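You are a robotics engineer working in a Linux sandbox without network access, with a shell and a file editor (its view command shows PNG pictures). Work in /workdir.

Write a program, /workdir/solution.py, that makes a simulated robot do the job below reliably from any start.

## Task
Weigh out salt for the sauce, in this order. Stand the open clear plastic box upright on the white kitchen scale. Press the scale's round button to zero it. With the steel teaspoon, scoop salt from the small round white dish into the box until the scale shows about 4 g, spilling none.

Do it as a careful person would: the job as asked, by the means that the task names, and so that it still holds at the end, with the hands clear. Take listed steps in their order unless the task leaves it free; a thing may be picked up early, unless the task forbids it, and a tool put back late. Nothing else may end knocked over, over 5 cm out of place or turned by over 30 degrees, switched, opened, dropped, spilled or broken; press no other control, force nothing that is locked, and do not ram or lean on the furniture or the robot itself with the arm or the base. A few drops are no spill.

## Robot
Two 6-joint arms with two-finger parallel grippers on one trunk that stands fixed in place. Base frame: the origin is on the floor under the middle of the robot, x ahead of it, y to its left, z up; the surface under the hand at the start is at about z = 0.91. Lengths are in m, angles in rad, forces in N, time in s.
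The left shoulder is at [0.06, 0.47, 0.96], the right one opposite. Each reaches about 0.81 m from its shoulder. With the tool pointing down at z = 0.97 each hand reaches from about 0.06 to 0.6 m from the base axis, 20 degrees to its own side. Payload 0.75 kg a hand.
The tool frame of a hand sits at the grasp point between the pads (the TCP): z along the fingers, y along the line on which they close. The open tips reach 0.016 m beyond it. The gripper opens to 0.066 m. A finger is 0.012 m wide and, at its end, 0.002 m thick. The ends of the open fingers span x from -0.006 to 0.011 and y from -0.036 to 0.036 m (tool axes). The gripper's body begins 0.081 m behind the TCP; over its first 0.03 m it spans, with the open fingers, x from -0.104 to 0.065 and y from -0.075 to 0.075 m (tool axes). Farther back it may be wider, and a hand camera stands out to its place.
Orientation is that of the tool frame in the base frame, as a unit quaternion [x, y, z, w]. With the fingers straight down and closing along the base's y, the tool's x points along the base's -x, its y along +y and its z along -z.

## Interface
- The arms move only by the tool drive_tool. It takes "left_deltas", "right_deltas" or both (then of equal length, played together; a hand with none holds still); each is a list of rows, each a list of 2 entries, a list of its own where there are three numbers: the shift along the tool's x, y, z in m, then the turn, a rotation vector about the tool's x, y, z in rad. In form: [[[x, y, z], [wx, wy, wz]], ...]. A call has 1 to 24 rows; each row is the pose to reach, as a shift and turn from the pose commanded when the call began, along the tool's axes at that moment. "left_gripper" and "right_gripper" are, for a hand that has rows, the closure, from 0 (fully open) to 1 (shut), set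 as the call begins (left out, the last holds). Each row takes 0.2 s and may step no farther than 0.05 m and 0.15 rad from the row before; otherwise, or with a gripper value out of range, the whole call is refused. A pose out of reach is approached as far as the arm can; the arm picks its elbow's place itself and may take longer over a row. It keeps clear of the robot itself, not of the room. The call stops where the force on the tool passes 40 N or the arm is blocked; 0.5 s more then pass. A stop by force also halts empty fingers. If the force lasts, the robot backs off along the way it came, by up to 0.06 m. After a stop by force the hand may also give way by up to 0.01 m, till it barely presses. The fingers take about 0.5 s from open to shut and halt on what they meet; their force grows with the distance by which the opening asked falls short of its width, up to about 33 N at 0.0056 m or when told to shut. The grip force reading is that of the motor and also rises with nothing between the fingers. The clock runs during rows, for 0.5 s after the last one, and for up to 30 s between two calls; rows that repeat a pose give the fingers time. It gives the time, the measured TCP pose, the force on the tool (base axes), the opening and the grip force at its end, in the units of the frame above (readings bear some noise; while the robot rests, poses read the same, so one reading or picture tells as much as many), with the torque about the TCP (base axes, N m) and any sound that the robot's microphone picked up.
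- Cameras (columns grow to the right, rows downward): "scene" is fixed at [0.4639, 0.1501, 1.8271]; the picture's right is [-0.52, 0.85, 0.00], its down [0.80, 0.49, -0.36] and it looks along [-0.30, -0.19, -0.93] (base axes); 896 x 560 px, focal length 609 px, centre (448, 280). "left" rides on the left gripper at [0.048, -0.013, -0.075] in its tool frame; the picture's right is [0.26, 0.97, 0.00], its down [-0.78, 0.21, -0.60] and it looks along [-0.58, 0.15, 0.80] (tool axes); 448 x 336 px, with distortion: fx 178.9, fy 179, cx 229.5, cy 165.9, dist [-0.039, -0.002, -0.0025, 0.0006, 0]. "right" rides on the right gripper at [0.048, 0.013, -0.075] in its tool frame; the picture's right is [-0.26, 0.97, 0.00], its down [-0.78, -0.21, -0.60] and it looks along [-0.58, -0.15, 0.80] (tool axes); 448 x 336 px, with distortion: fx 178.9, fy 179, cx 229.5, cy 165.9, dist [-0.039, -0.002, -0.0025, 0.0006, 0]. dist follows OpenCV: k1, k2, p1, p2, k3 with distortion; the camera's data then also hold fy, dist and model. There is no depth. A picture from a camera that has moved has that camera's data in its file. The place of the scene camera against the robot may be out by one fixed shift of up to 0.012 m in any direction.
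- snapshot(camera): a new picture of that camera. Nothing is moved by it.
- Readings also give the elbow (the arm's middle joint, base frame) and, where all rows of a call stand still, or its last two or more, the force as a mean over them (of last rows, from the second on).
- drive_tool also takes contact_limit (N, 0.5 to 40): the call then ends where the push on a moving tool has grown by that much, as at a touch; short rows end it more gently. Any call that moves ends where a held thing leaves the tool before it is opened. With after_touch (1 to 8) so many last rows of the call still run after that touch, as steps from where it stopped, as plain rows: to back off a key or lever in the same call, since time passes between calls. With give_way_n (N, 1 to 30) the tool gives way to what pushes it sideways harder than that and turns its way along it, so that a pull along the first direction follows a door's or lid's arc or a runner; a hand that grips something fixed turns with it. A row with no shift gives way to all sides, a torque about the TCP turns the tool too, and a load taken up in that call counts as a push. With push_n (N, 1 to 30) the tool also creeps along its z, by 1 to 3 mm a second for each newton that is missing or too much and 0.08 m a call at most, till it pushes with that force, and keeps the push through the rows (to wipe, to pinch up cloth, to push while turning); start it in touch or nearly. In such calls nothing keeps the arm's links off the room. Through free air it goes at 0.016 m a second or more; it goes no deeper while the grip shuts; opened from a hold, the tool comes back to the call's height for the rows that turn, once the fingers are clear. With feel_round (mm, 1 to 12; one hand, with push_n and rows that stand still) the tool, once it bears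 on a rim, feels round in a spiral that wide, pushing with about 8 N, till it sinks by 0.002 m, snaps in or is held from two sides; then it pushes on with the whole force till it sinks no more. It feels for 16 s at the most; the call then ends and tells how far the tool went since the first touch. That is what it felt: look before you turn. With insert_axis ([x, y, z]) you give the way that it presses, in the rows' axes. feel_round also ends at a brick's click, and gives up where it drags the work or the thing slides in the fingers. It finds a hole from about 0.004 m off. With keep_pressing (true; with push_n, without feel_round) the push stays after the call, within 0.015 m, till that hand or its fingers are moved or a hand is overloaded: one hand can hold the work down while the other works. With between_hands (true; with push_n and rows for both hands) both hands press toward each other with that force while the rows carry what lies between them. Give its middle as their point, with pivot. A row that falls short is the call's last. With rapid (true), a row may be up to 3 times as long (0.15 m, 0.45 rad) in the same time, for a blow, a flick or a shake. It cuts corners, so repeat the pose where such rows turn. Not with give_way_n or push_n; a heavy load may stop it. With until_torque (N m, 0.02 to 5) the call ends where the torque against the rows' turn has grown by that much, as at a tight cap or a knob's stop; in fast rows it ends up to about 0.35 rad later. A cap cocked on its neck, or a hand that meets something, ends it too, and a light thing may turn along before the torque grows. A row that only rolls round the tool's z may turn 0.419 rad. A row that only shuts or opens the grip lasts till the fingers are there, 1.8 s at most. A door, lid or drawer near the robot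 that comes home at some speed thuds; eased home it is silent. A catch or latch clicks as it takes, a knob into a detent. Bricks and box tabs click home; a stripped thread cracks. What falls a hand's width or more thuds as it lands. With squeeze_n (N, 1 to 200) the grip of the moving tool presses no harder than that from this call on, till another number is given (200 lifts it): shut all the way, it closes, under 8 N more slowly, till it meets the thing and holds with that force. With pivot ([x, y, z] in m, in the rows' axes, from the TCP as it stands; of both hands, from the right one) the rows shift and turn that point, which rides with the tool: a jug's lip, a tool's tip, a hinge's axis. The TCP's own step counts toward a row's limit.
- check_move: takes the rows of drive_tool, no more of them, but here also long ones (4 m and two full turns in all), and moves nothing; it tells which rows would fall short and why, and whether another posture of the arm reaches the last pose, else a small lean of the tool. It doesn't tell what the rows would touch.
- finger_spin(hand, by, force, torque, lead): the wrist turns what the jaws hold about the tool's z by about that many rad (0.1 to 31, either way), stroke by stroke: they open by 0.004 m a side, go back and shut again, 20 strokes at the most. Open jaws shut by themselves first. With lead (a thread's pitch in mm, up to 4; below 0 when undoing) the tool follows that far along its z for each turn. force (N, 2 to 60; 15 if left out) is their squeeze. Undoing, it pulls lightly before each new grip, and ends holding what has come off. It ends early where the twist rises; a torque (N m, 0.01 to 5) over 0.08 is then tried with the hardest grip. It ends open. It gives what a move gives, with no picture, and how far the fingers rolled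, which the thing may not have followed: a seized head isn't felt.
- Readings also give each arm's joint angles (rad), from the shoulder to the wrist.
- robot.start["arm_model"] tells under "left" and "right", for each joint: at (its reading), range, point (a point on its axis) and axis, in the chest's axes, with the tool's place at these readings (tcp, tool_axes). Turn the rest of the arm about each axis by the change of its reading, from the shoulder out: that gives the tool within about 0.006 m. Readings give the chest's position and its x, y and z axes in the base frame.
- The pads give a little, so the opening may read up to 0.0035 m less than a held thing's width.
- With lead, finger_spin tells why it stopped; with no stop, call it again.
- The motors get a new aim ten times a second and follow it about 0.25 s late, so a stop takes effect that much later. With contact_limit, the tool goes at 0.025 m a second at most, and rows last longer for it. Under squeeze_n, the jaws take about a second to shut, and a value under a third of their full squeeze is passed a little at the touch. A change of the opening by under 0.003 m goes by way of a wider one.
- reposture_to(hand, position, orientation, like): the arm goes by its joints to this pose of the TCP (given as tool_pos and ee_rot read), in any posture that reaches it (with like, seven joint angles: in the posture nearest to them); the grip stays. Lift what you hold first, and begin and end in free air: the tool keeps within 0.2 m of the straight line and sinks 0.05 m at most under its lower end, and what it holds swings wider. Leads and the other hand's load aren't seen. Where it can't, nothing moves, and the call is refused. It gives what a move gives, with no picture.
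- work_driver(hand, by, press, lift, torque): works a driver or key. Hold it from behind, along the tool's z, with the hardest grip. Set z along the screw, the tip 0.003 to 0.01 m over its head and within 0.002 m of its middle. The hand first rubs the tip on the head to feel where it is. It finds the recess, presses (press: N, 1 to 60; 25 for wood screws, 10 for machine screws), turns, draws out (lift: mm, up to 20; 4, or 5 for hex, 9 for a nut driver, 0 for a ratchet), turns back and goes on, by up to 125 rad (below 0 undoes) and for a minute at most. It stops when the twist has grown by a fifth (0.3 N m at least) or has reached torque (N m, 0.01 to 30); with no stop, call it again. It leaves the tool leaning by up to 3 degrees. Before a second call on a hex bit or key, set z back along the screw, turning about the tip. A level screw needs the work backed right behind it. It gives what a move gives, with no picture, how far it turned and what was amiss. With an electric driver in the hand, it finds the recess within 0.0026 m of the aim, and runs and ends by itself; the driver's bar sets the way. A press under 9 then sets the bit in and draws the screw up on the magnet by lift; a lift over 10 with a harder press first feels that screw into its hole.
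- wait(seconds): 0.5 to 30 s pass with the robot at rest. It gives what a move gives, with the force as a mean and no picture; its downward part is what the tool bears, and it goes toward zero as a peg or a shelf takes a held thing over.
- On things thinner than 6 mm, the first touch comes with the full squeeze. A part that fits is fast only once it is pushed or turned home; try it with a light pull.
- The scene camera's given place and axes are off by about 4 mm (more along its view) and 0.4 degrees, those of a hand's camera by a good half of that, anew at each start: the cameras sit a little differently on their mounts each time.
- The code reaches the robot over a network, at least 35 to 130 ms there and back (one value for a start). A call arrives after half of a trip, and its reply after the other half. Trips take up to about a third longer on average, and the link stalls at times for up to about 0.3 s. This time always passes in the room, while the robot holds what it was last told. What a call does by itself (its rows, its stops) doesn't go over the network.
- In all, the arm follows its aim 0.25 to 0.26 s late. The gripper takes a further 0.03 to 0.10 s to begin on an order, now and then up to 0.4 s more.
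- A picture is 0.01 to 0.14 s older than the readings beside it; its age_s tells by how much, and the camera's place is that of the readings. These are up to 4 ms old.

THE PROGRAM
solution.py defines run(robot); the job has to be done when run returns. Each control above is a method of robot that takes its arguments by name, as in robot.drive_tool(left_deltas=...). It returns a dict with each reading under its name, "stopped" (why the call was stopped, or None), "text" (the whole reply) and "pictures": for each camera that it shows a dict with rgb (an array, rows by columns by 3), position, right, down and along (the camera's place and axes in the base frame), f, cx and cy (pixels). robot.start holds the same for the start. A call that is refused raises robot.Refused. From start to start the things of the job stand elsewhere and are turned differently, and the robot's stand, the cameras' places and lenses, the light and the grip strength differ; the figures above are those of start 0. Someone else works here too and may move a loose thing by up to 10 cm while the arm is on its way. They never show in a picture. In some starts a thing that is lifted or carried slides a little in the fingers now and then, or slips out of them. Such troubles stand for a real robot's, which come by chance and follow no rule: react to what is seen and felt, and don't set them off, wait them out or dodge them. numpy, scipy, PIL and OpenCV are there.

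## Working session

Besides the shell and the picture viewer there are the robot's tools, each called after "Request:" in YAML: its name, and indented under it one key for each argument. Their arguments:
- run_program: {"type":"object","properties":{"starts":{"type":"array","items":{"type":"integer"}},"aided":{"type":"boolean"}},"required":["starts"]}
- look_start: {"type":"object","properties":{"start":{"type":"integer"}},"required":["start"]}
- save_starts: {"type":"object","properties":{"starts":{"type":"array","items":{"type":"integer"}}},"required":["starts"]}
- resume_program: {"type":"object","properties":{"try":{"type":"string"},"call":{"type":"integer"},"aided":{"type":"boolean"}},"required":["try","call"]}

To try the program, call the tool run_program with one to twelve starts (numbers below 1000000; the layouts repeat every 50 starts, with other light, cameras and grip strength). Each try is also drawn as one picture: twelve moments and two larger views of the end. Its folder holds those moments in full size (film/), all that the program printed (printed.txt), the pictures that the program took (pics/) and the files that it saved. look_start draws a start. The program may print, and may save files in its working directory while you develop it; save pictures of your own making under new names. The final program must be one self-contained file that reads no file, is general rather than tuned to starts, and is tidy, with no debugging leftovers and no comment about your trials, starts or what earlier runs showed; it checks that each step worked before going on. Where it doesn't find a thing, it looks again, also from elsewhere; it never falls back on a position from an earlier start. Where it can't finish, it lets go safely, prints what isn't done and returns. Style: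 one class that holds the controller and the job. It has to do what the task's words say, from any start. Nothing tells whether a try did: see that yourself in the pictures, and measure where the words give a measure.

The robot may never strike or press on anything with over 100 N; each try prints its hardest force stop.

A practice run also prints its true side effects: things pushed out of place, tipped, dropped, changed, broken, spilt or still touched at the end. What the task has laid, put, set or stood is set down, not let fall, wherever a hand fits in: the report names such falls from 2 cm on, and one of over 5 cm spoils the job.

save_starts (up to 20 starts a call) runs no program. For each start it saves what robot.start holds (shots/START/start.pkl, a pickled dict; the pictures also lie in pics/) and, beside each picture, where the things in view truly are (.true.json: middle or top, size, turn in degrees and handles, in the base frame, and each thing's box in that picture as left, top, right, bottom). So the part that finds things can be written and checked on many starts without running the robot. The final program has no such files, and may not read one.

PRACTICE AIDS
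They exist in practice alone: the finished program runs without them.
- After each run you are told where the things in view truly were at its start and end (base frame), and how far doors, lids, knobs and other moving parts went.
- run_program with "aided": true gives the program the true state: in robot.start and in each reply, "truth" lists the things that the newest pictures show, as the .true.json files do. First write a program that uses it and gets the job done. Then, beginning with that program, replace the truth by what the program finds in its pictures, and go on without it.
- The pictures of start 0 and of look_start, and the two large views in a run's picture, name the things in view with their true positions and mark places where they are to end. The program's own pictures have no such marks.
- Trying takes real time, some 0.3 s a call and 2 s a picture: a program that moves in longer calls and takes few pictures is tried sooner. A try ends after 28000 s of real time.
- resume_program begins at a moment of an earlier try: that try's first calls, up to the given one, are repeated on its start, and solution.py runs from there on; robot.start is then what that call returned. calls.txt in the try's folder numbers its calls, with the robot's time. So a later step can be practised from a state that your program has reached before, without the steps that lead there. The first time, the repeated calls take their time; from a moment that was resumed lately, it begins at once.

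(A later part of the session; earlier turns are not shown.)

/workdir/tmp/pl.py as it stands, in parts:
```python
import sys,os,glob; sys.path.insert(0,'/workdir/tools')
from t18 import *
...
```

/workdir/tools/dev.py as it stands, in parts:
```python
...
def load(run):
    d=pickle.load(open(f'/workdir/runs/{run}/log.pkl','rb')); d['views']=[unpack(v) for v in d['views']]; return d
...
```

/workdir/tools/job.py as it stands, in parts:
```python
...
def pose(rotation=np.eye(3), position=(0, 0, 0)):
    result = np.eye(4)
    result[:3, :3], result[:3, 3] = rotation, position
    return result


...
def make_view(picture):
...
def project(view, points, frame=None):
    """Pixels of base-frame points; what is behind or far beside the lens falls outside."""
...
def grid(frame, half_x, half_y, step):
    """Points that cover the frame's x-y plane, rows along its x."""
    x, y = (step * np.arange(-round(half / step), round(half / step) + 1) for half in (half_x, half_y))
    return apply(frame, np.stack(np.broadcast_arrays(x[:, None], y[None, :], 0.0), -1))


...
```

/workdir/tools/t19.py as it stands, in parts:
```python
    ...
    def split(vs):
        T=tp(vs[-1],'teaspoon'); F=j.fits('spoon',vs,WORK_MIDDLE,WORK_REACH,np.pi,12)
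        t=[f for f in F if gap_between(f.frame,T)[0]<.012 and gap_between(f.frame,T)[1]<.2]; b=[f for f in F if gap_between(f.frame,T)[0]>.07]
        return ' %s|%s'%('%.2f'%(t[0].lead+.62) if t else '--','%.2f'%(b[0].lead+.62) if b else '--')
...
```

Request:
run_program:
  starts: [35,36,37,38,39,40,41,42,43,44,45,46]

```text
start 35: the program ran to its end; ended at 694 s after 376 calls; force stops 0; side effects: none; picture: runs/026_start35/film.png
truly, at the start (base frame, m): food box middle [0.51, -0.244, 0.94], turned -65.0 degrees; kitchen scale pan top [0.418, -0.03, 0.928], turned -90.0 degrees; kitchen scale tare button middle [0.314, -0.085, 0.929], slid to -0.0 (shut 0.0, open 0.002); teaspoon middle [0.282, 0.273, 0.917], turned -167.0 degrees; salt dish middle [0.339, 0.128, 0.933], turned -109.0 degrees; kitchen scale middle [0.4, -0.03, 0.919], turned -90.0 degrees; top sink unit drawer middle [0.475, -0.08, 0.788], slid to 0.0 (shut 0.0, open 0.475)
truly, at the end (base frame, m): food box middle [0.42, -0.03, 0.958], turned -91.0 degrees; kitchen scale pan top [0.418, -0.03, 0.928], turned -90.0 degrees; kitchen scale tare button middle [0.314, -0.085, 0.929], slid to -0.0 (shut 0.0, open 0.002); teaspoon middle [0.291, 0.275, 0.917], turned -167.0 degrees; salt dish middle [0.339, 0.128, 0.933], turned -109.0 degrees
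truly, parts that move: kitchen scale tare button slides from 0 (shut) to 2 (open) mm: -0 at the start, -0 to 1.7 on the way, -0 at the end; top sink unit drawer slides from 0 (shut) to 475 (open) mm: 0 at the start, 0 to 0 on the way, 0 at the end; tap spout turns from 0 (shut) to 60 (open) degrees: 0 at the start, 0 to 0 on the way, 0 at the end; tap lever turns from 0 (shut) to 40 (open) degrees: 0 at the start, 0 to 0 on the way, 0 at the end
Trying again: the left arm was stopped: stopped in row 9 (left hand): the held thing left the tool; the commanded pose is now the measured one
Trying again: the left arm was stopped: stopped in row 8 (left hand): the held thing left the tool; the commanded pose is now the measured one
The scale shows 4 g.

start 36: the program ran to its end; ended at 381 s after 189 calls; force stops 0; side effects: none; picture: runs/026_start36/film.png
truly, at the start (base frame, m): food box middle [0.401, -0.319, 0.94], turned -178.0 degrees; kitchen scale pan top [0.468, -0.08, 0.928], turned -90.0 degrees; kitchen scale tare button middle [0.364, -0.135, 0.929], slid to -0.0 (shut 0.0, open 0.002); teaspoon middle [0.479, 0.228, 0.917], turned -5.0 degrees; salt dish middle [0.502, 0.14, 0.933], turned 92.0 degrees; kitchen scale middle [0.45, -0.08, 0.919], turned -90.0 degrees; top sink unit drawer middle [0.525, -0.13, 0.788], slid to 0.0 (shut 0.0, open 0.475)
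truly, at the end (base frame, m): food box middle [0.466, -0.076, 0.958], turned -89.0 degrees; kitchen scale pan top [0.468, -0.08, 0.928], turned -90.0 degrees; kitchen scale tare button middle [0.364, -0.135, 0.929], slid to -0.0 (shut 0.0, open 0.002); teaspoon middle [0.461, 0.226, 0.917], turned -6.0 degrees; salt dish middle [0.502, 0.14, 0.933], turned 92.0 degrees
truly, parts that move: kitchen scale tare button slides from 0 (shut) to 2 (open) mm: -0 at the start, -0 to 1.1 on the way, -0 at the end; top sink unit drawer slides from 0 (shut) to 475 (open) mm: 0 at the start, 0 to 0 on the way, 0 at the end; tap spout turns from 0 (shut) to 60 (open) degrees: 0 at the start, 0 to 0 on the way, 0 at the end; tap lever turns from 0 (shut) to 40 (open) degrees: 0 at the start, 0 to 0 on the way, 0 at the end
The scale shows 4 g.

start 37: the program ran to its end; ended at 731 s after 419 calls; force stops 0; side effects: none; picture: runs/026_start37/film.png
truly, at the start (base frame, m): food box middle [0.618, -0.26, 0.94], turned 172.0 degrees; kitchen scale pan top [0.568, -0.08, 0.928], turned -90.0 degrees; kitchen scale tare button middle [0.464, -0.135, 0.929], slid to -0.0 (shut 0.0, open 0.002); teaspoon middle [0.475, 0.218, 0.917], turned 0.0 degrees; salt dish middle [0.562, 0.083, 0.933], turned -83.0 degrees; kitchen scale middle [0.55, -0.08, 0.919], turned -90.0 degrees
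truly, at the end (base frame, m): food box middle [0.568, -0.077, 0.958], turned -90.0 degrees; kitchen scale pan top [0.568, -0.08, 0.928], turned -90.0 degrees; kitchen scale tare button middle [0.464, -0.135, 0.929], slid to -0.0 (shut 0.0, open 0.002); teaspoon middle [0.469, 0.215, 0.917], turned -1.0 degrees; salt dish middle [0.562, 0.083, 0.933], turned -83.0 degrees
truly, parts that move: kitchen scale tare button slides from 0 (shut) to 2 (open) mm: -0 at the start, -0 to 1.3 on the way, -0 at the end; top sink unit drawer slides from 0 (shut) to 475 (open) mm: 0 at the start, 0 to 0 on the way, 0 at the end
Trying again: the spoon can't be emptied into the box
Trying again: the spoon can't be emptied into the box
The scale shows 4 g.

start 38: the program ran to its end; ended at 441 s after 221 calls; force stops 0; side effects: none; picture: runs/026_start38/film.png
truly, at the start (base frame, m): food box middle [0.492, -0.28, 0.94], turned 104.0 degrees; kitchen scale pan top [0.418, -0.08, 0.928], turned -90.0 degrees; kitchen scale tare button middle [0.314, -0.135, 0.929], slid to -0.0 (shut 0.0, open 0.002); teaspoon middle [0.507, 0.186, 0.917], turned -35.0 degrees; salt dish middle [0.392, 0.07, 0.933], turned -9.0 degrees; kitchen scale middle [0.4, -0.08, 0.919], turned -90.0 degrees; top sink unit drawer middle [0.475, -0.13, 0.788], slid to 0.0 (shut 0.0, open 0.475); dish brush middle [0.648, -0.18, 0.93], turned -85.0 degrees
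truly, at the end (base frame, m): food box middle [0.418, -0.08, 0.958], turned 90.0 degrees; kitchen scale pan top [0.418, -0.08, 0.928], turned -90.0 degrees; kitchen scale tare button middle [0.314, -0.135, 0.929], slid to -0.0 (shut 0.0, open 0.002); teaspoon middle [0.503, 0.187, 0.917], turned -35.0 degrees; salt dish middle [0.392, 0.07, 0.933], turned -9.0 degrees
truly, parts that move: kitchen scale tare button slides from 0 (shut) to 2 (open) mm: -0 at the start, -0 to 1.6 on the way, -0 at the end; top sink unit drawer slides from 0 (shut) to 475 (open) mm: 0 at the start, 0 to 0 on the way, 0 at the end; tap spout turns from 0 (shut) to 60 (open) degrees: 0 at the start, 0 to 0 on the way, 0 at the end; tap lever turns from 0 (shut) to 40 (open) degrees: 0 at the start, 0 to 0 on the way, 0 at the end
The scale shows 4 g.

start 39: the program ran to its end; ended at 502 s after 265 calls; force stops 0; side effects: none; picture: runs/026_start39/film.png
truly, at the start (base frame, m): food box middle [0.413, -0.282, 0.94], turned 125.0 degrees; kitchen scale pan top [0.468, -0.03, 0.928], turned -90.0 degrees; kitchen scale tare button middle [0.364, -0.085, 0.929], slid to -0.0 (shut 0.0, open 0.002); teaspoon middle [0.325, 0.238, 0.917], turned -147.0 degrees; salt dish middle [0.402, 0.127, 0.933], turned -178.0 degrees; kitchen scale middle [0.45, -0.03, 0.919], turned -90.0 degrees; top sink unit drawer middle [0.525, -0.08, 0.788], slid to 0.0 (shut 0.0, open 0.475); dish brush middle [0.698, -0.13, 0.93], turned -85.0 degrees
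truly, at the end (base frame, m): food box middle [0.469, -0.03, 0.958], turned 91.0 degrees; kitchen scale pan top [0.468, -0.03, 0.928], turned -90.0 degrees; kitchen scale tare button middle [0.364, -0.085, 0.929], slid to -0.0 (shut 0.0, open 0.002); teaspoon middle [0.326, 0.237, 0.917], turned -148.0 degrees; salt dish middle [0.402, 0.127, 0.933], turned -178.0 degrees
truly, parts that move: kitchen scale tare button slides from 0 (shut) to 2 (open) mm: -0 at the start, -0 to 1.5 on the way, -0 at the end; top sink unit drawer slides from 0 (shut) to 475 (open) mm: 0 at the start, 0 to 0 on the way, 0 at the end
The scale shows 4 g.

start 40: the program ran to its end; ended at 570 s after 290 calls; force stops 0; side effects: none; picture: runs/026_start40/film.png
truly, at the start (base frame, m): food box middle [0.427, -0.261, 0.94], turned 93.0 degrees; kitchen scale pan top [0.418, -0.08, 0.928], turned -90.0 degrees; kitchen scale tare button middle [0.314, -0.135, 0.929], slid to -0.0 (shut 0.0, open 0.002); teaspoon middle [0.261, 0.117, 0.917], turned 79.0 degrees; salt dish middle [0.471, 0.11, 0.933], turned -36.0 degrees; kitchen scale middle [0.4, -0.08, 0.919], turned -90.0 degrees; top sink unit drawer middle [0.475, -0.13, 0.788], slid to 0.0 (shut 0.0, open 0.475); dish brush middle [0.648, -0.18, 0.93], turned -85.0 degrees
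truly, at the end (base frame, m): food box middle [0.418, -0.08, 0.958], turned 90.0 degrees; kitchen scale pan top [0.418, -0.08, 0.928], turned -90.0 degrees; kitchen scale tare button middle [0.314, -0.135, 0.929], slid to -0.0 (shut 0.0, open 0.002); teaspoon middle [0.315, 0.14, 0.917], turned 79.0 degrees; salt dish middle [0.471, 0.11, 0.933], turned -36.0 degrees
truly, parts that move: kitchen scale tare button slides from 0 (shut) to 2 (open) mm: -0 at the start, -0 to 1.9 on the way, -0 at the end; top sink unit drawer slides from 0 (shut) to 475 (open) mm: 0 at the start, 0 to 0 on the way, 0 at the end; tap spout turns from 0 (shut) to 60 (open) degrees: 0 at the start, 0 to 0 on the way, 0 at the end; tap lever turns from 0 (shut) to 40 (open) degrees: 0 at the start, 0 to 0 on the way, 0 at the end
Trying again: the spoon was moved
The scale shows 4 g.

start 41: the program ran to its end; ended at 681 s after 380 calls; force stops 0; side effects: none; picture: runs/026_start41/film.png
truly, at the start (base frame, m): food box middle [0.388, -0.163, 0.94], turned 28.0 degrees; kitchen scale pan top [0.468, 0.02, 0.928], turned -90.0 degrees; kitchen scale tare button middle [0.364, -0.035, 0.929], slid to -0.0 (shut 0.0, open 0.002); teaspoon middle [0.523, 0.212, 0.917], turned 117.0 degrees; salt dish middle [0.358, 0.174, 0.933], turned 80.0 degrees; kitchen scale middle [0.45, 0.02, 0.919], turned -90.0 degrees; top sink unit drawer middle [0.525, -0.03, 0.788], slid to 0.0 (shut 0.0, open 0.475)
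truly, at the end (base frame, m): food box middle [0.467, 0.021, 0.958], turned 89.0 degrees; kitchen scale pan top [0.468, 0.02, 0.928], turned -90.0 degrees; kitchen scale tare button middle [0.364, -0.035, 0.929], slid to -0.0 (shut 0.0, open 0.002); teaspoon middle [0.58, 0.185, 0.917], turned 115.0 degrees; salt dish middle [0.358, 0.174, 0.933], turned 80.0 degrees
truly, parts that move: kitchen scale tare button slides from 0 (shut) to 2 (open) mm: -0 at the start, -0 to 0.9 on the way, -0 at the end; top sink unit drawer slides from 0 (shut) to 475 (open) mm: 0 at the start, 0 to 0 on the way, 0 at the end; tap lever turns from 0 (shut) to 40 (open) degrees: 0 at the start, 0 to 0 on the way, 0 at the end; tap spout turns from 0 (shut) to 60 (open) degrees: 0 at the start, 0 to 0 on the way, 0 at the end; second sink unit drawer slides from 0 (shut) to 475 (open) mm: 0 at the start, 0 to 0 on the way, 0 at the end
Trying again: the spoon was moved
The scale shows 4 g.

start 42: the program ran to its end; ended at 540 s after 277 calls; force stops 0; side effects: none; picture: runs/026_start42/film.png
truly, at the start (base frame, m): food box middle [0.36, -0.253, 0.94], turned -22.0 degrees; kitchen scale pan top [0.468, -0.03, 0.928], turned -90.0 degrees; kitchen scale tare button middle [0.364, -0.085, 0.929], slid to -0.0 (shut 0.0, open 0.002); teaspoon middle [0.345, 0.112, 0.917], turned 19.0 degrees; salt dish middle [0.501, 0.13, 0.933], turned 148.0 degrees; kitchen scale middle [0.45, -0.03, 0.919], turned -90.0 degrees; top sink unit drawer middle [0.525, -0.08, 0.788], slid to 0.0 (shut 0.0, open 0.475)
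truly, at the end (base frame, m): food box middle [0.465, -0.032, 0.958], turned -90.0 degrees; kitchen scale pan top [0.468, -0.03, 0.928], turned -90.0 degrees; kitchen scale tare button middle [0.364, -0.085, 0.929], slid to -0.0 (shut 0.0, open 0.002); teaspoon middle [0.348, 0.11, 0.917], turned 19.0 degrees; salt dish middle [0.501, 0.13, 0.933], turned 148.0 degrees
truly, parts that move: kitchen scale tare button slides from 0 (shut) to 2 (open) mm: -0 at the start, -0 to 0.9 on the way, -0 at the end; top sink unit drawer slides from 0 (shut) to 475 (open) mm: 0 at the start, 0 to 0 on the way, 0 at the end; second sink unit drawer slides from 0 (shut) to 475 (open) mm: 0 at the start, 0 to 0 on the way, 0 at the end
Trying again: the spoon was moved
Trying again: the spoon was moved
The scale shows 4 g.

start 43: the program ran to its end; ended at 604 s after 319 calls; force stops 0; side effects: none; picture: runs/026_start43/film.png
truly, at the start (base frame, m): food box middle [0.395, -0.234, 0.94], turned -4.0 degrees; kitchen scale pan top [0.518, -0.03, 0.928], turned -90.0 degrees; kitchen scale tare button middle [0.414, -0.085, 0.929], slid to -0.0 (shut 0.0, open 0.002); teaspoon middle [0.557, 0.26, 0.918], turned 132.0 degrees; salt dish middle [0.484, 0.124, 0.933], turned 108.0 degrees; kitchen scale middle [0.5, -0.03, 0.919], turned -90.0 degrees; top sink unit drawer middle [0.575, -0.08, 0.788], slid to 0.0 (shut 0.0, open 0.475)
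truly, at the end (base frame, m): food box middle [0.519, -0.03, 0.958], turned 91.0 degrees; kitchen scale pan top [0.518, -0.03, 0.928], turned -90.0 degrees; kitchen scale tare button middle [0.414, -0.085, 0.929], slid to -0.0 (shut 0.0, open 0.002); teaspoon middle [0.557, 0.26, 0.917], turned 131.0 degrees; salt dish middle [0.484, 0.124, 0.933], turned 109.0 degrees
truly, parts that move: kitchen scale tare button slides from 0 (shut) to 2 (open) mm: -0 at the start, -0 to 1 on the way, -0 at the end; top sink unit drawer slides from 0 (shut) to 475 (open) mm: 0 at the start, 0 to 0 on the way, 0 at the end; tap lever turns from 0 (shut) to 40 (open) degrees: 0 at the start, 0 to 0 on the way, 0 at the end
Trying again: the box was moved
The scale shows 4 g.

start 44: the program ran to its end; ended at 561 s after 289 calls; force stops 0; side effects: none; picture: runs/026_start44/film.png
truly, at the start (base frame, m): food box middle [0.368, -0.276, 0.94], turned -98.0 degrees; kitchen scale pan top [0.468, -0.03, 0.928], turned -90.0 degrees; kitchen scale tare button middle [0.364, -0.085, 0.929], slid to -0.0 (shut 0.0, open 0.002); teaspoon middle [0.432, 0.285, 0.917], turned -178.0 degrees; salt dish middle [0.453, 0.132, 0.933], turned -90.0 degrees; kitchen scale middle [0.45, -0.03, 0.919], turned -90.0 degrees; top sink unit drawer middle [0.525, -0.08, 0.788], slid to 0.0 (shut 0.0, open 0.475)
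truly, at the end (base frame, m): food box middle [0.467, -0.03, 0.958], turned -90.0 degrees; kitchen scale pan top [0.468, -0.03, 0.928], turned -90.0 degrees; kitchen scale tare button middle [0.364, -0.085, 0.929], slid to -0.0 (shut 0.0, open 0.002); teaspoon middle [0.435, 0.283, 0.917], turned -178.0 degrees; salt dish middle [0.453, 0.132, 0.933], turned -90.0 degrees
truly, parts that move: kitchen scale tare button slides from 0 (shut) to 2 (open) mm: -0 at the start, -0 to 1.4 on the way, -0 at the end; top sink unit drawer slides from 0 (shut) to 475 (open) mm: 0 at the start, 0 to 0 on the way, 0 at the end
The scale shows 4 g.

start 45: the program ran to its end; ended at 581 s after 321 calls; force stops 0; side effects: none; picture: runs/026_start45/film.png
truly, at the start (base frame, m): food box middle [0.468, -0.248, 0.94], turned 130.0 degrees; kitchen scale pan top [0.418, -0.03, 0.928], turned -90.0 degrees; kitchen scale tare button middle [0.314, -0.085, 0.929], slid to -0.0 (shut 0.0, open 0.002); teaspoon middle [0.508, 0.216, 0.917], turned -21.0 degrees; salt dish middle [0.306, 0.179, 0.933], turned 177.0 degrees; kitchen scale middle [0.4, -0.03, 0.919], turned -90.0 degrees; top sink unit drawer middle [0.475, -0.08, 0.788], slid to 0.0 (shut 0.0, open 0.475)
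truly, at the end (base frame, m): food box middle [0.418, -0.03, 0.958], turned 91.0 degrees; kitchen scale pan top [0.418, -0.03, 0.928], turned -90.0 degrees; kitchen scale tare button middle [0.314, -0.085, 0.929], slid to -0.0 (shut 0.0, open 0.002); teaspoon middle [0.507, 0.213, 0.917], turned -22.0 degrees; salt dish middle [0.306, 0.179, 0.933], turned 177.0 degrees
truly, parts that move: kitchen scale tare button slides from 0 (shut) to 2 (open) mm: -0 at the start, -0 to 2 on the way, -0 at the end; top sink unit drawer slides from 0 (shut) to 475 (open) mm: 0 at the start, 0 to 0 on the way, 0 at the end; tap lever turns from 0 (shut) to 40 (open) degrees: 0 at the start, 0 to 0 on the way, 0 at the end; tap spout turns from 0 (shut) to 60 (open) degrees: 0 at the start, 0 to 0 on the way, 0 at the end; second sink unit drawer slides from 0 (shut) to 475 (open) mm: 0 at the start, 0 to 0 on the way, 0 at the end
The scale shows 4 g.

start 46: the program ran to its end; ended at 648 s after 373 calls; force stops 0; side effects: none; picture: runs/026_start46/film.png
truly, at the start (base frame, m): food box middle [0.303, -0.231, 0.94], turned -88.0 degrees; kitchen scale pan top [0.418, -0.03, 0.928], turned -90.0 degrees; kitchen scale tare button middle [0.314, -0.085, 0.929], slid to -0.0 (shut 0.0, open 0.002); teaspoon middle [0.464, 0.204, 0.917], turned -89.0 degrees; salt dish middle [0.296, 0.149, 0.933], turned 149.0 degrees; kitchen scale middle [0.4, -0.03, 0.919], turned -90.0 degrees; top sink unit drawer middle [0.475, -0.08, 0.788], slid to 0.0 (shut 0.0, open 0.475); dish brush middle [0.648, -0.13, 0.93], turned -85.0 degrees
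truly, at the end (base frame, m): food box middle [0.418, -0.028, 0.958], turned -90.0 degrees; kitchen scale pan top [0.418, -0.03, 0.928], turned -90.0 degrees; kitchen scale tare button middle [0.314, -0.085, 0.929], slid to -0.0 (shut 0.0, open 0.002); teaspoon middle [0.463, 0.205, 0.917], turned -89.0 degrees; salt dish middle [0.296, 0.149, 0.933], turned 149.0 degrees
truly, parts that move: kitchen scale tare button slides from 0 (shut) to 2 (open) mm: -0 at the start, -0 to 0.8 on the way, -0 at the end; top sink unit drawer slides from 0 (shut) to 475 (open) mm: 0 at the start, 0 to 0 on the way, 0 at the end; tap spout turns from 0 (shut) to 60 (open) degrees: 0 at the start, 0 to 0 on the way, 0 at the end; tap lever turns from 0 (shut) to 40 (open) degrees: 0 at the start, 0 to 0 on the way, 0 at the end; second sink unit drawer slides from 0 (shut) to 475 (open) mm: 0 at the start, 0 to 0 on the way, 0 at the end
The scale shows 4 g.
```

```bash
cd /workdir; ls runs/026_start35/film; ls runs/026_start35/pics | tail -8; python3 - <<'E'
import cv2,glob,numpy as np
ims=[]
for s in range(35,47):
    P=sorted(glob.glob(f'runs/026_start{s}/pics/*_right.png'),key=lambda p:int(p.split('/')[-1].split('_')[0]))
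    im=cv2.imread(P[-1]); im=cv2.rotate(im,cv2.ROTATE_180); cv2.putText(im,f'{s} '+P[-1].split('/')[-1],(5,22),0,0.7,(0,255,255),2); ims.append(im)
cv2.imwrite('tmp/end_display.png',np.vstack([np.hstack(ims[i:i+4]) for i in (0,4,8)]))
E
```

```text
00_0s.png
01_50s.png
02_117s.png
03_167s.png
04_230s.png
05_299s.png
06_392s.png
07_458s.png
08_522s.png
09_587s.png
10_649s.png
11_694s.png
396_scene.json
396_scene.png
399_right.json
399_right.png
400_right.json
400_right.png
403_scene.json
403_scene.png
```

View /workdir/tmp/end_display.png

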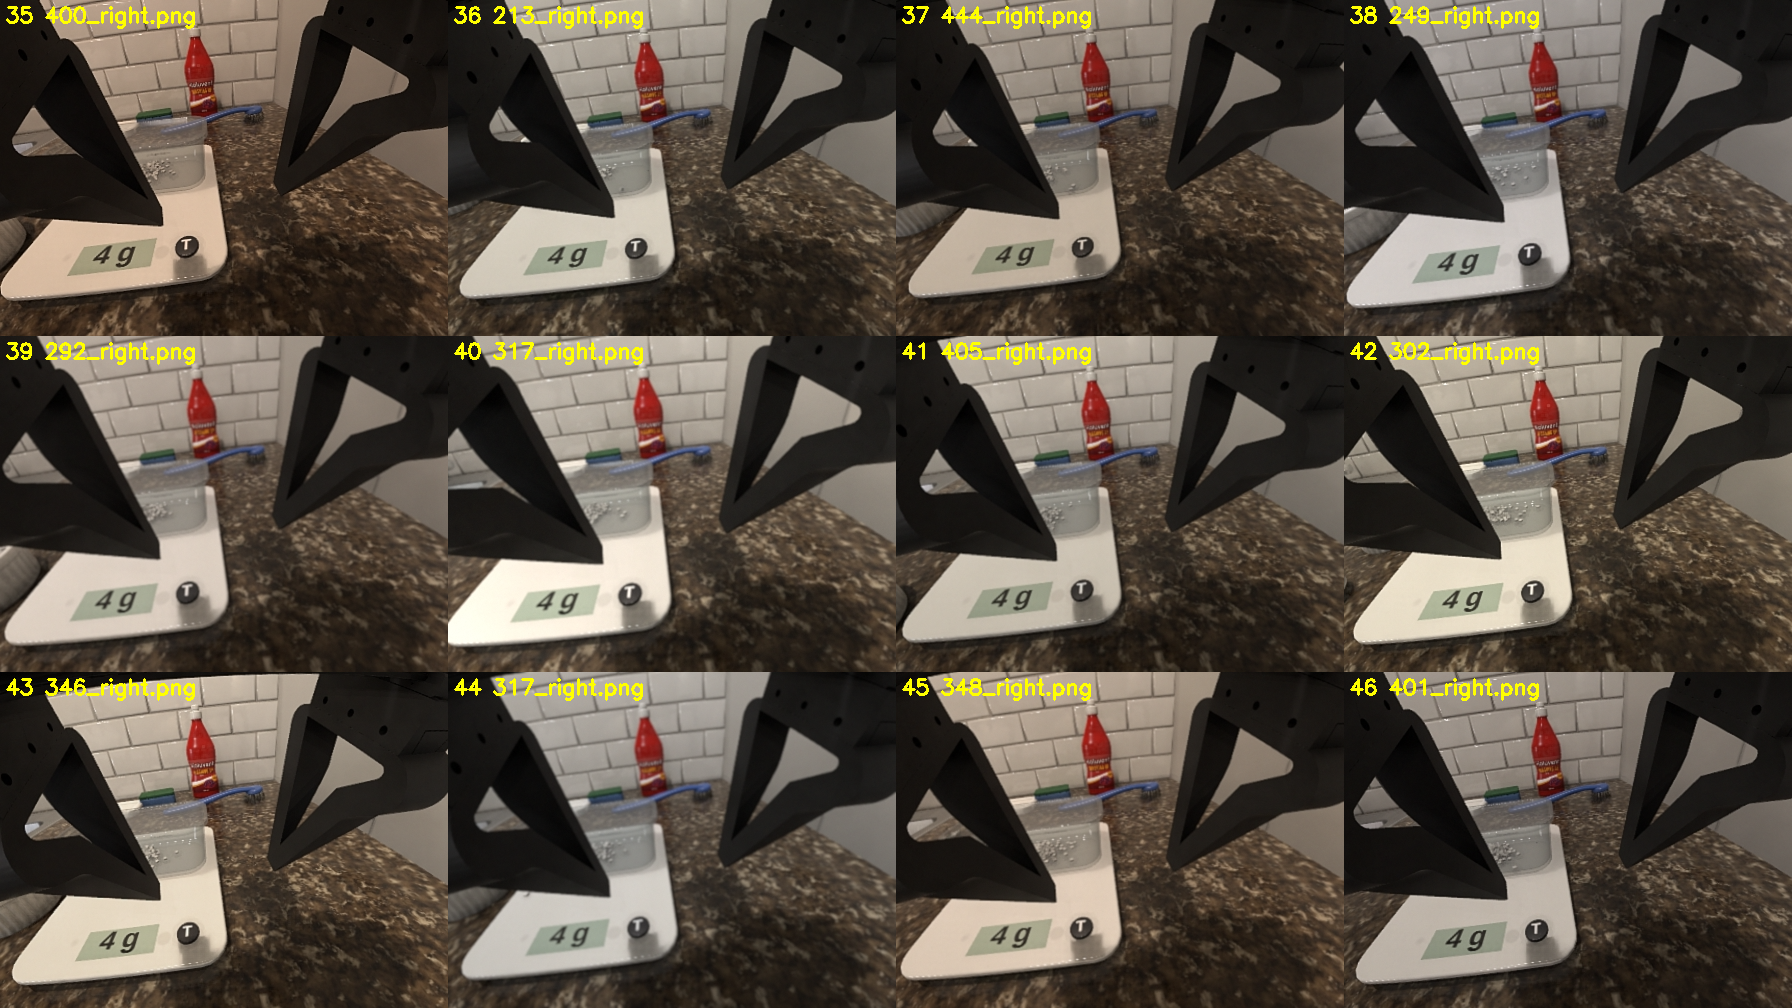

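View /workdir/runs/026_start35/film.png

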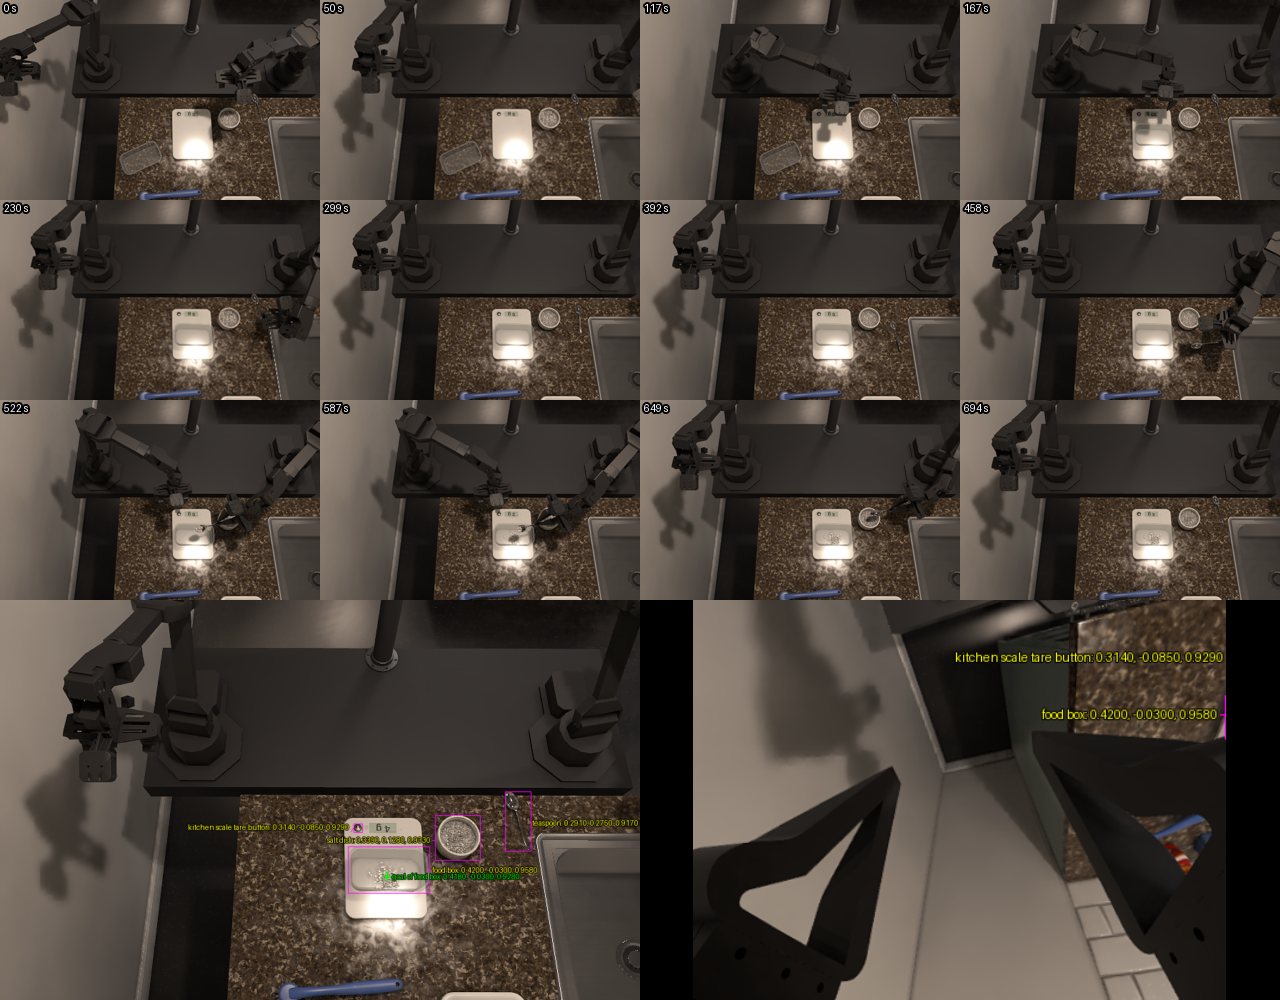

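```bash
cd /workdir; cat > tmp/ends.py <<'E'
import sys; sys.path.insert(0,'/workdir/tools')
import cv2,glob,json,numpy as np
from job import *
run=sys.argv[1]; ims=[]
for d in sorted(glob.glob(f'runs/{run}_start*')):
    P=sorted(glob.glob(d+'/pics/*_scene.png'),key=lambda p:int(p.split('/')[-1].split('_')[0]))
    im=cv2.imread(P[-1]); 
    g=im.mean(2); m=(cv2.GaussianBlur(g,(0,0),3)>0.8*np.percentile(g,99.0)).astype(np.uint8)
    c=json.load(open(P[-1][:-3]+'json')); c['rgb']=im; v=make_view(c)
    pts=grid(pose(position=[0.45,0.06,0.93]),0.22,0.27,0.0009)
    o=cv2.remap(im,project(v,pts).astype(np.float32),None,cv2.INTER_CUBIC)[::-1,::-1].copy()
    o=(255*(o/255)**0.8).astype(np.uint8)
    cv2.putText(o,d.split('start')[1],(5,24),0,0.8,(0,255,255),2); ims.append(o)
while len(ims)%3: ims.append(ims[0]*0)
for k in range(0,len(ims),6):
    part=ims[k:k+6]; cv2.imwrite(f'tmp/ends{k//6}.png',np.vstack([np.hstack(part[i:i+3]) for i in range(0,len(part),3)]))
E
python3 tmp/ends.py 026; python3 - <<'E'
import cv2
im=cv2.imread('/workdir/runs/026_start44/pics/317_right.png'); im=cv2.rotate(im,cv2.ROTATE_180)[150:320,0:260]
cv2.imwrite('/workdir/tmp/a.png',cv2.resize(im,None,fx=4,fy=4,interpolation=cv2.INTER_CUBIC))
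E
```

```text
(no output)
```

View /workdir/tmp/ends0.png

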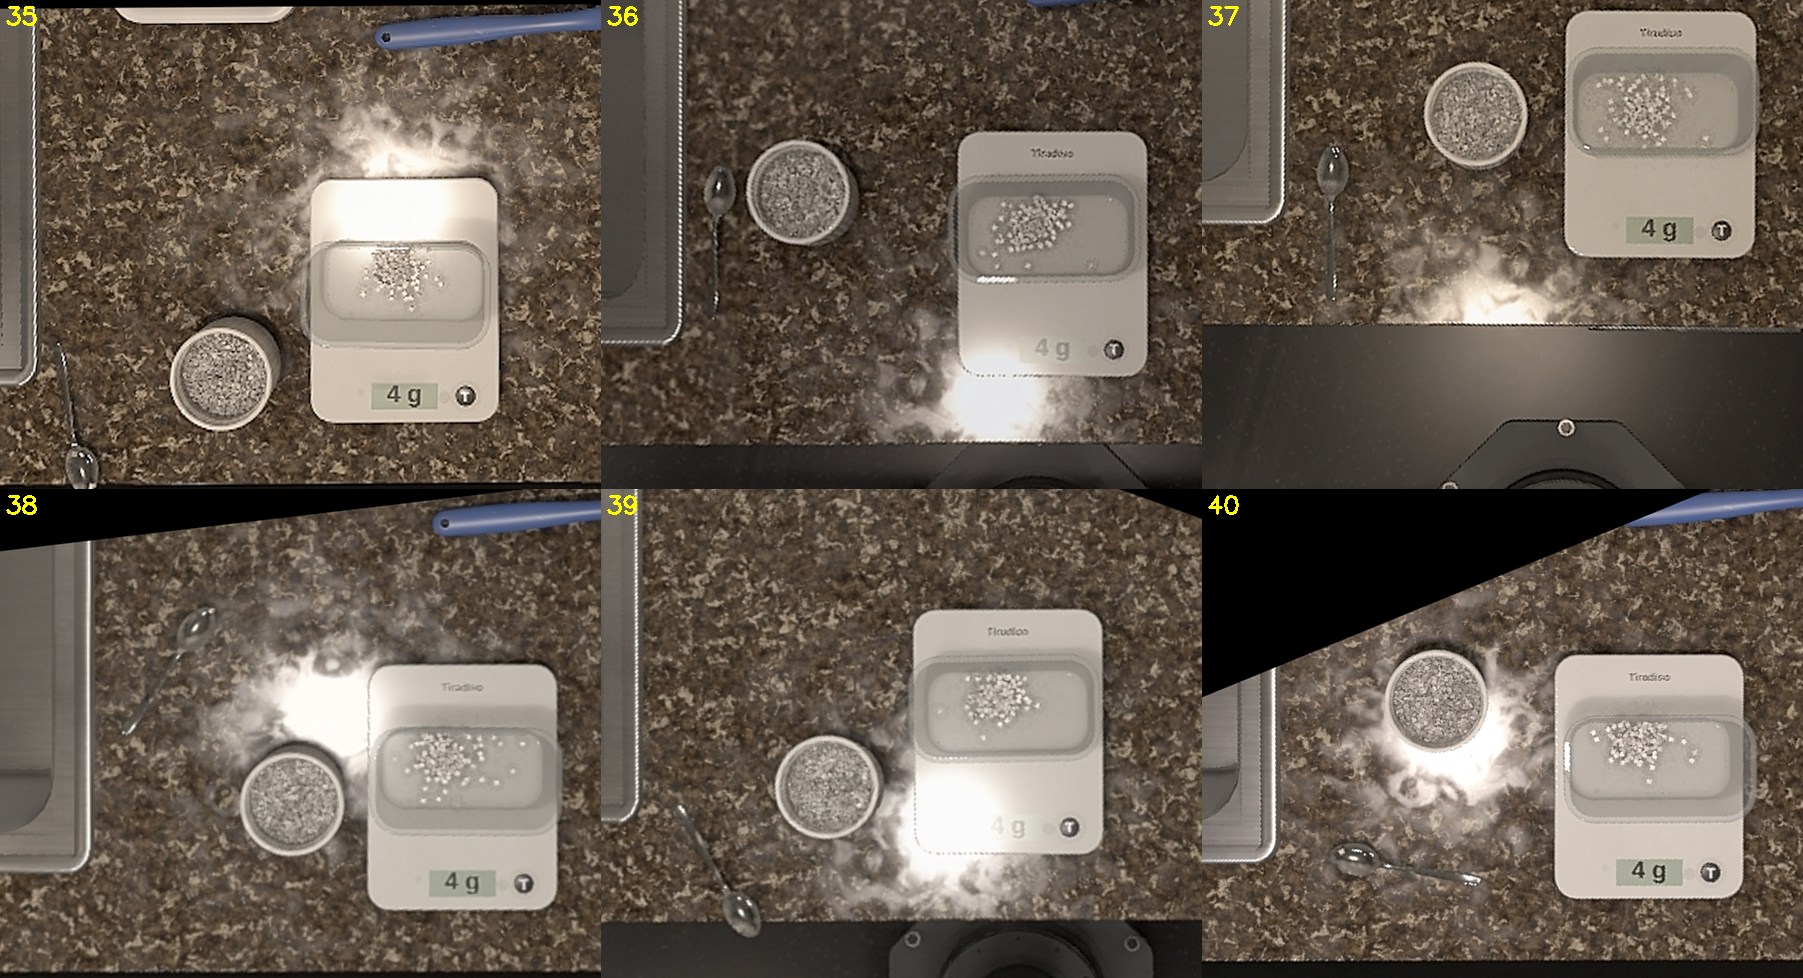

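View /workdir/tmp/ends1.png

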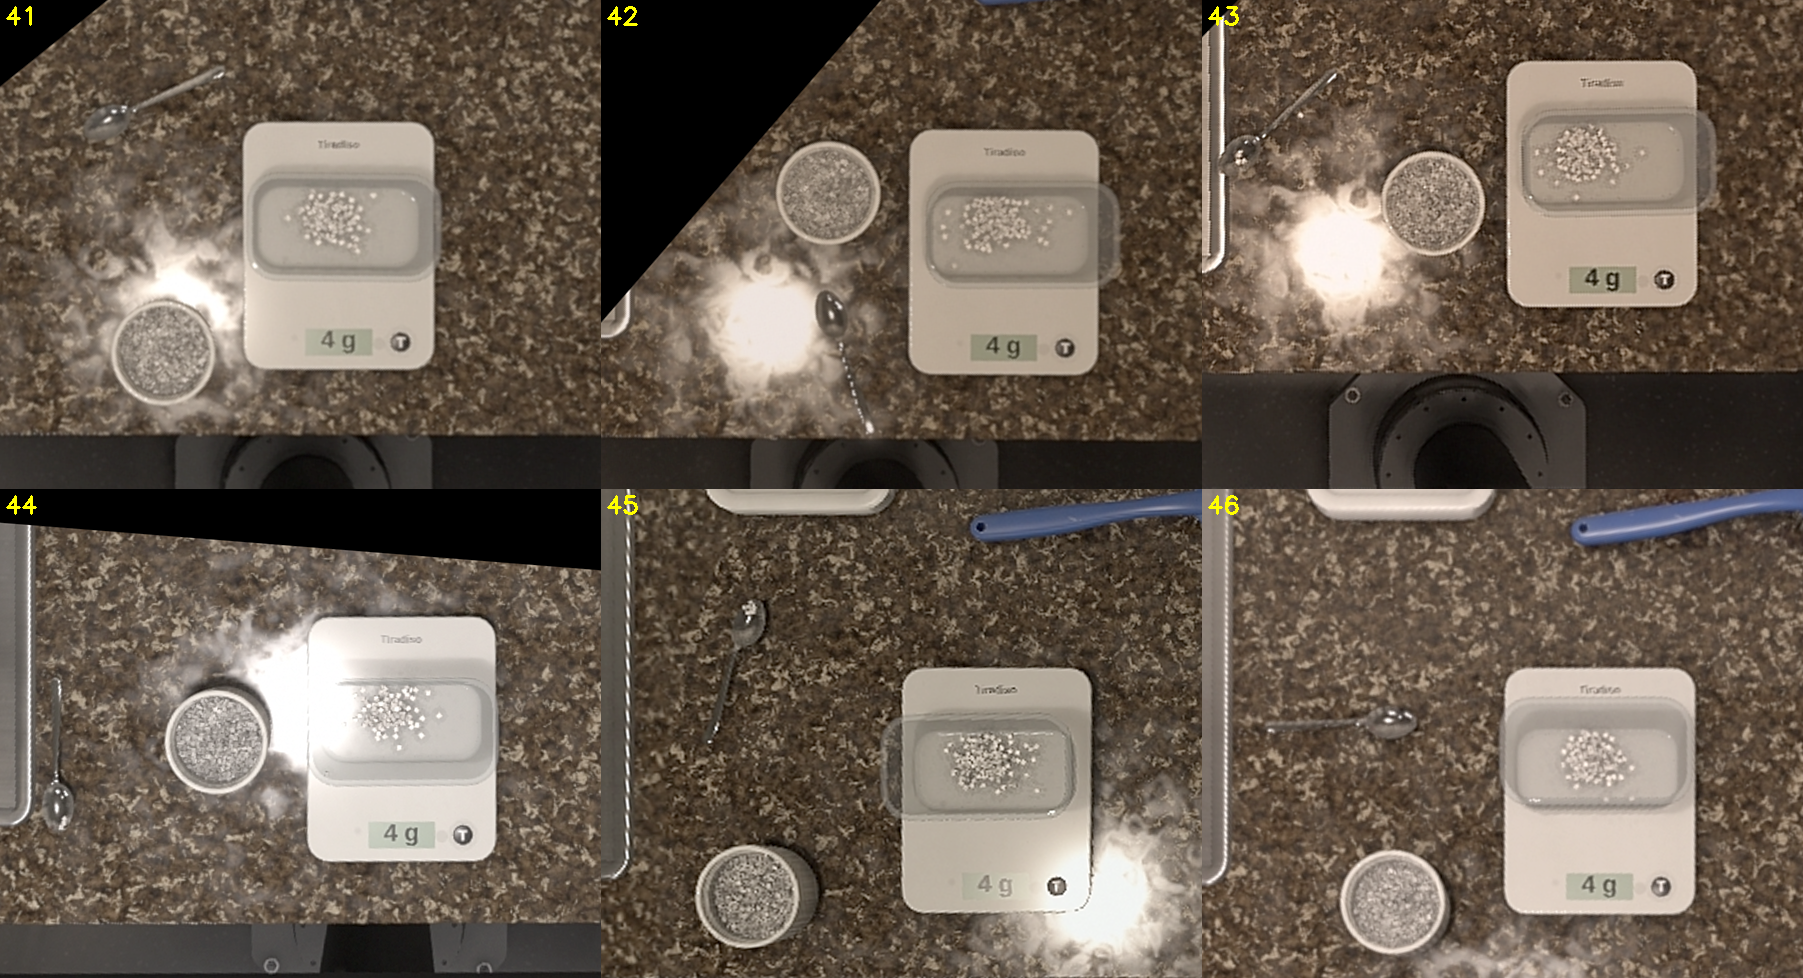

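View /workdir/tmp/a.png

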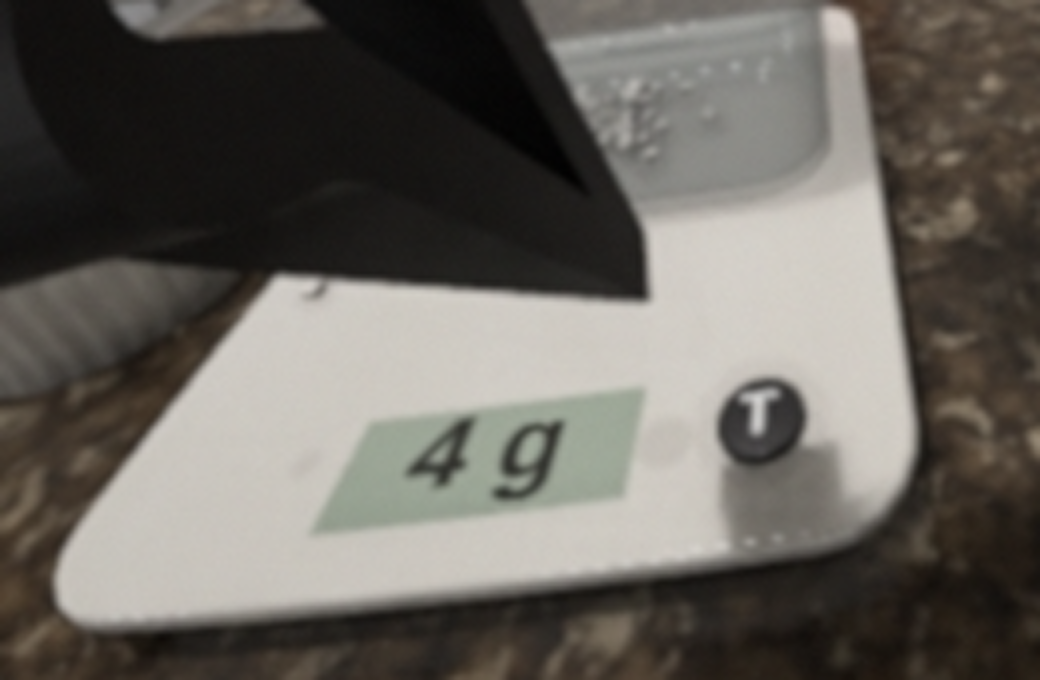

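```bash
cd /workdir; python3 - <<'E'
import cv2,glob,numpy as np
rows=[]
for s in (43,45):
    P=sorted(glob.glob(f'runs/026_start{s}/pics/*_left.png'),key=lambda p:int(p.split('/')[-1].split('_')[0]))
    ims=[]
    for p in P[-10:]:
        im=cv2.imread(p); im=(255*(im/255)**0.75).astype(np.uint8); cv2.putText(im,f'{s} '+p.split('/')[-1],(5,22),0,0.7,(0,255,255),2); ims.append(cv2.resize(im,None,fx=.85,fy=.85))
    rows+= [np.hstack(ims[:5]),np.hstack(ims[5:])]
cv2.imwrite('tmp/a.png',np.vstack(rows))
E
cat runs/026_start37/printed.txt runs/026_start42/printed.txt; grep -n -i "held thing\|stopped" runs/026_start35/calls.txt | head
```

```text
Trying again: the spoon can't be emptied into the box
Trying again: the spoon can't be emptied into the box
The scale shows 4 g.
Trying again: the spoon was moved
Trying again: the spoon was moved
The scale shows 4 g.
```

View /workdir/tmp/a.png

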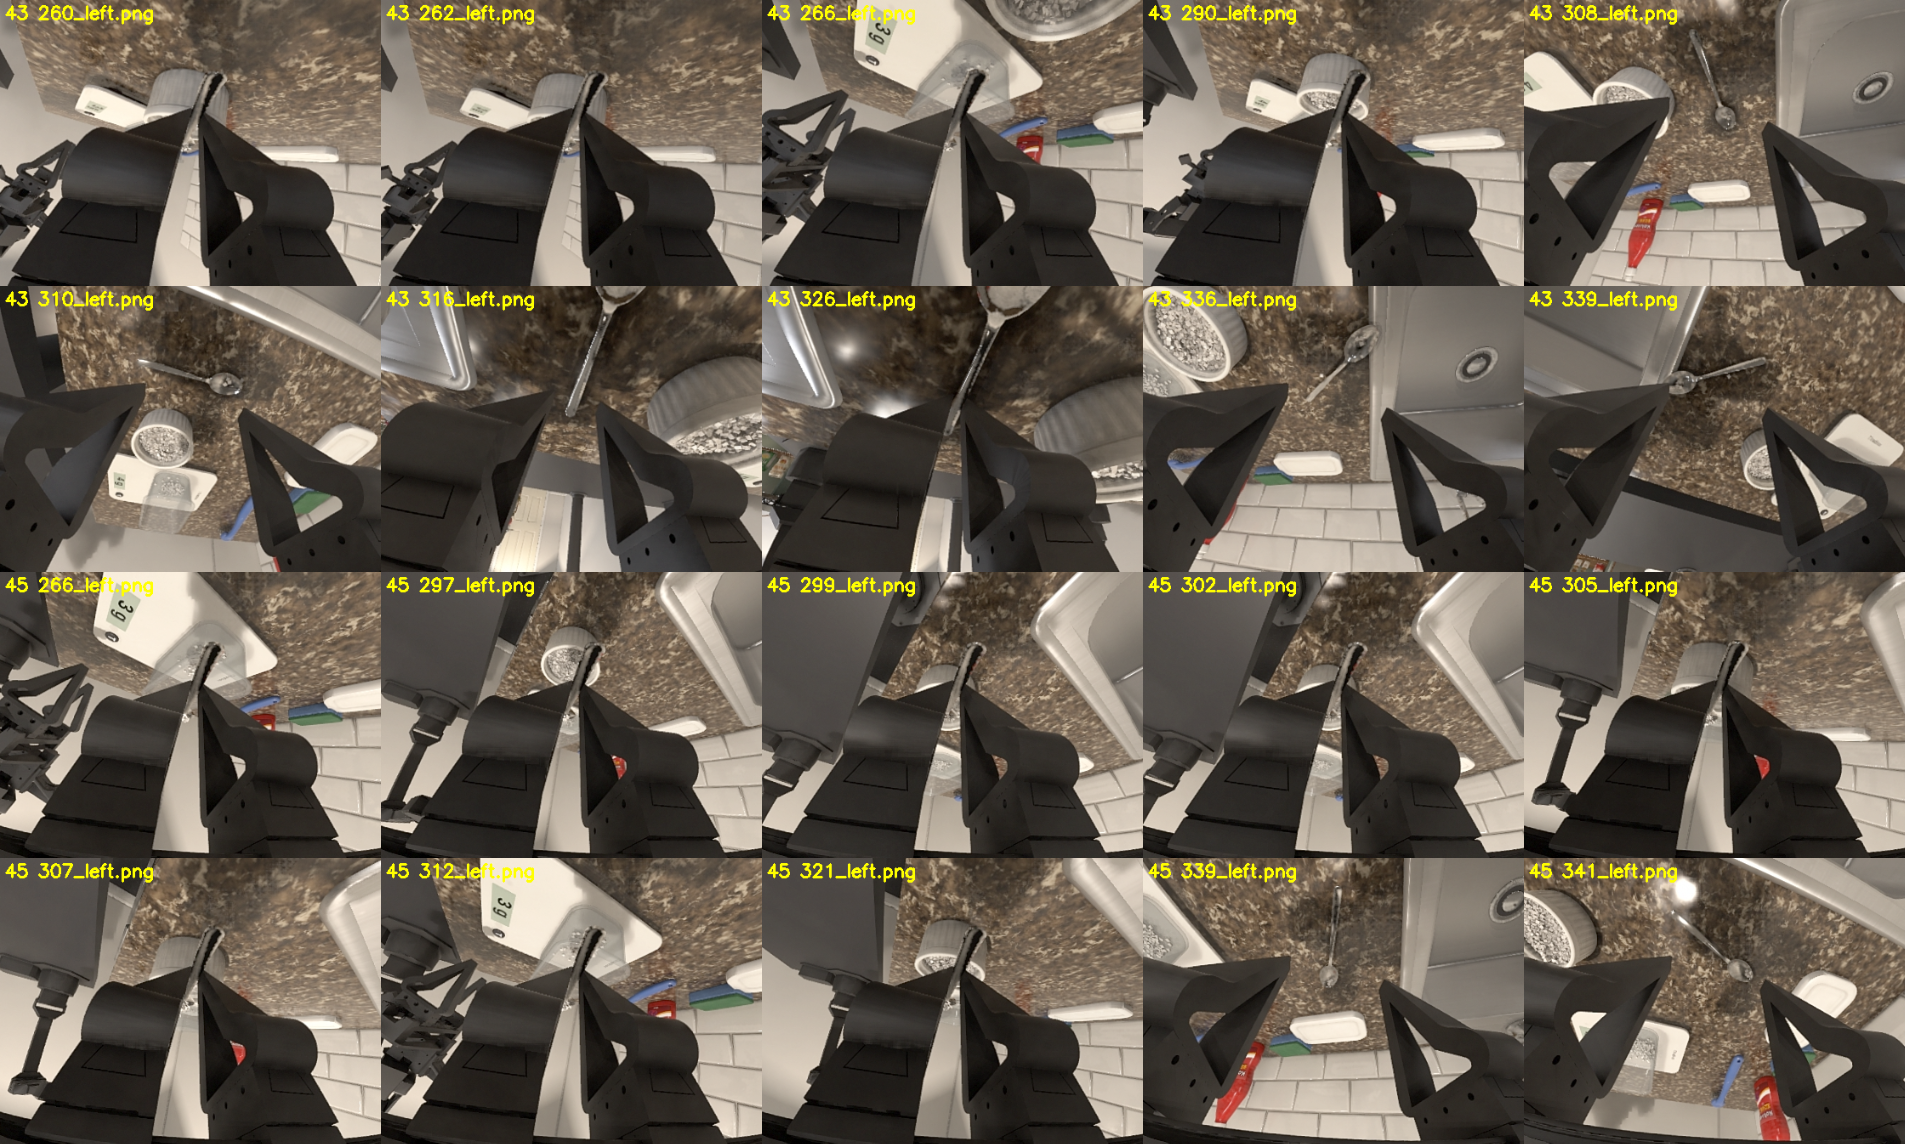

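```bash
cd /workdir; python3 - <<'E'
import cv2,glob,numpy as np
C=[(43,'308',(1726-1524)/.85,118/.85),(43,'310',228/.85,(382-286)/.85),(43,'336',(1360-1143)/.85,(345-286)/.85),(45,'339',(1329-1143)/.85,(975-858)/.85),(45,'341',(1740-1524)/.85,(968-858)/.85)]
ims=[]
for s,n,x,y in C:
    im=cv2.imread(f'runs/026_start{s}/pics/{n}_left.png'); im=cv2.getRectSubPix(im,(76,76),(x,y)); im=(255*(im/255)**0.75).astype(np.uint8)
    im=cv2.resize(im,None,fx=5,fy=5,interpolation=cv2.INTER_CUBIC); cv2.putText(im,f'{s} {n}',(5,22),0,0.7,(0,255,255),2); ims.append(im)
cv2.imwrite('tmp/a.png',np.hstack(ims))
E
```

```text
(no output)
```

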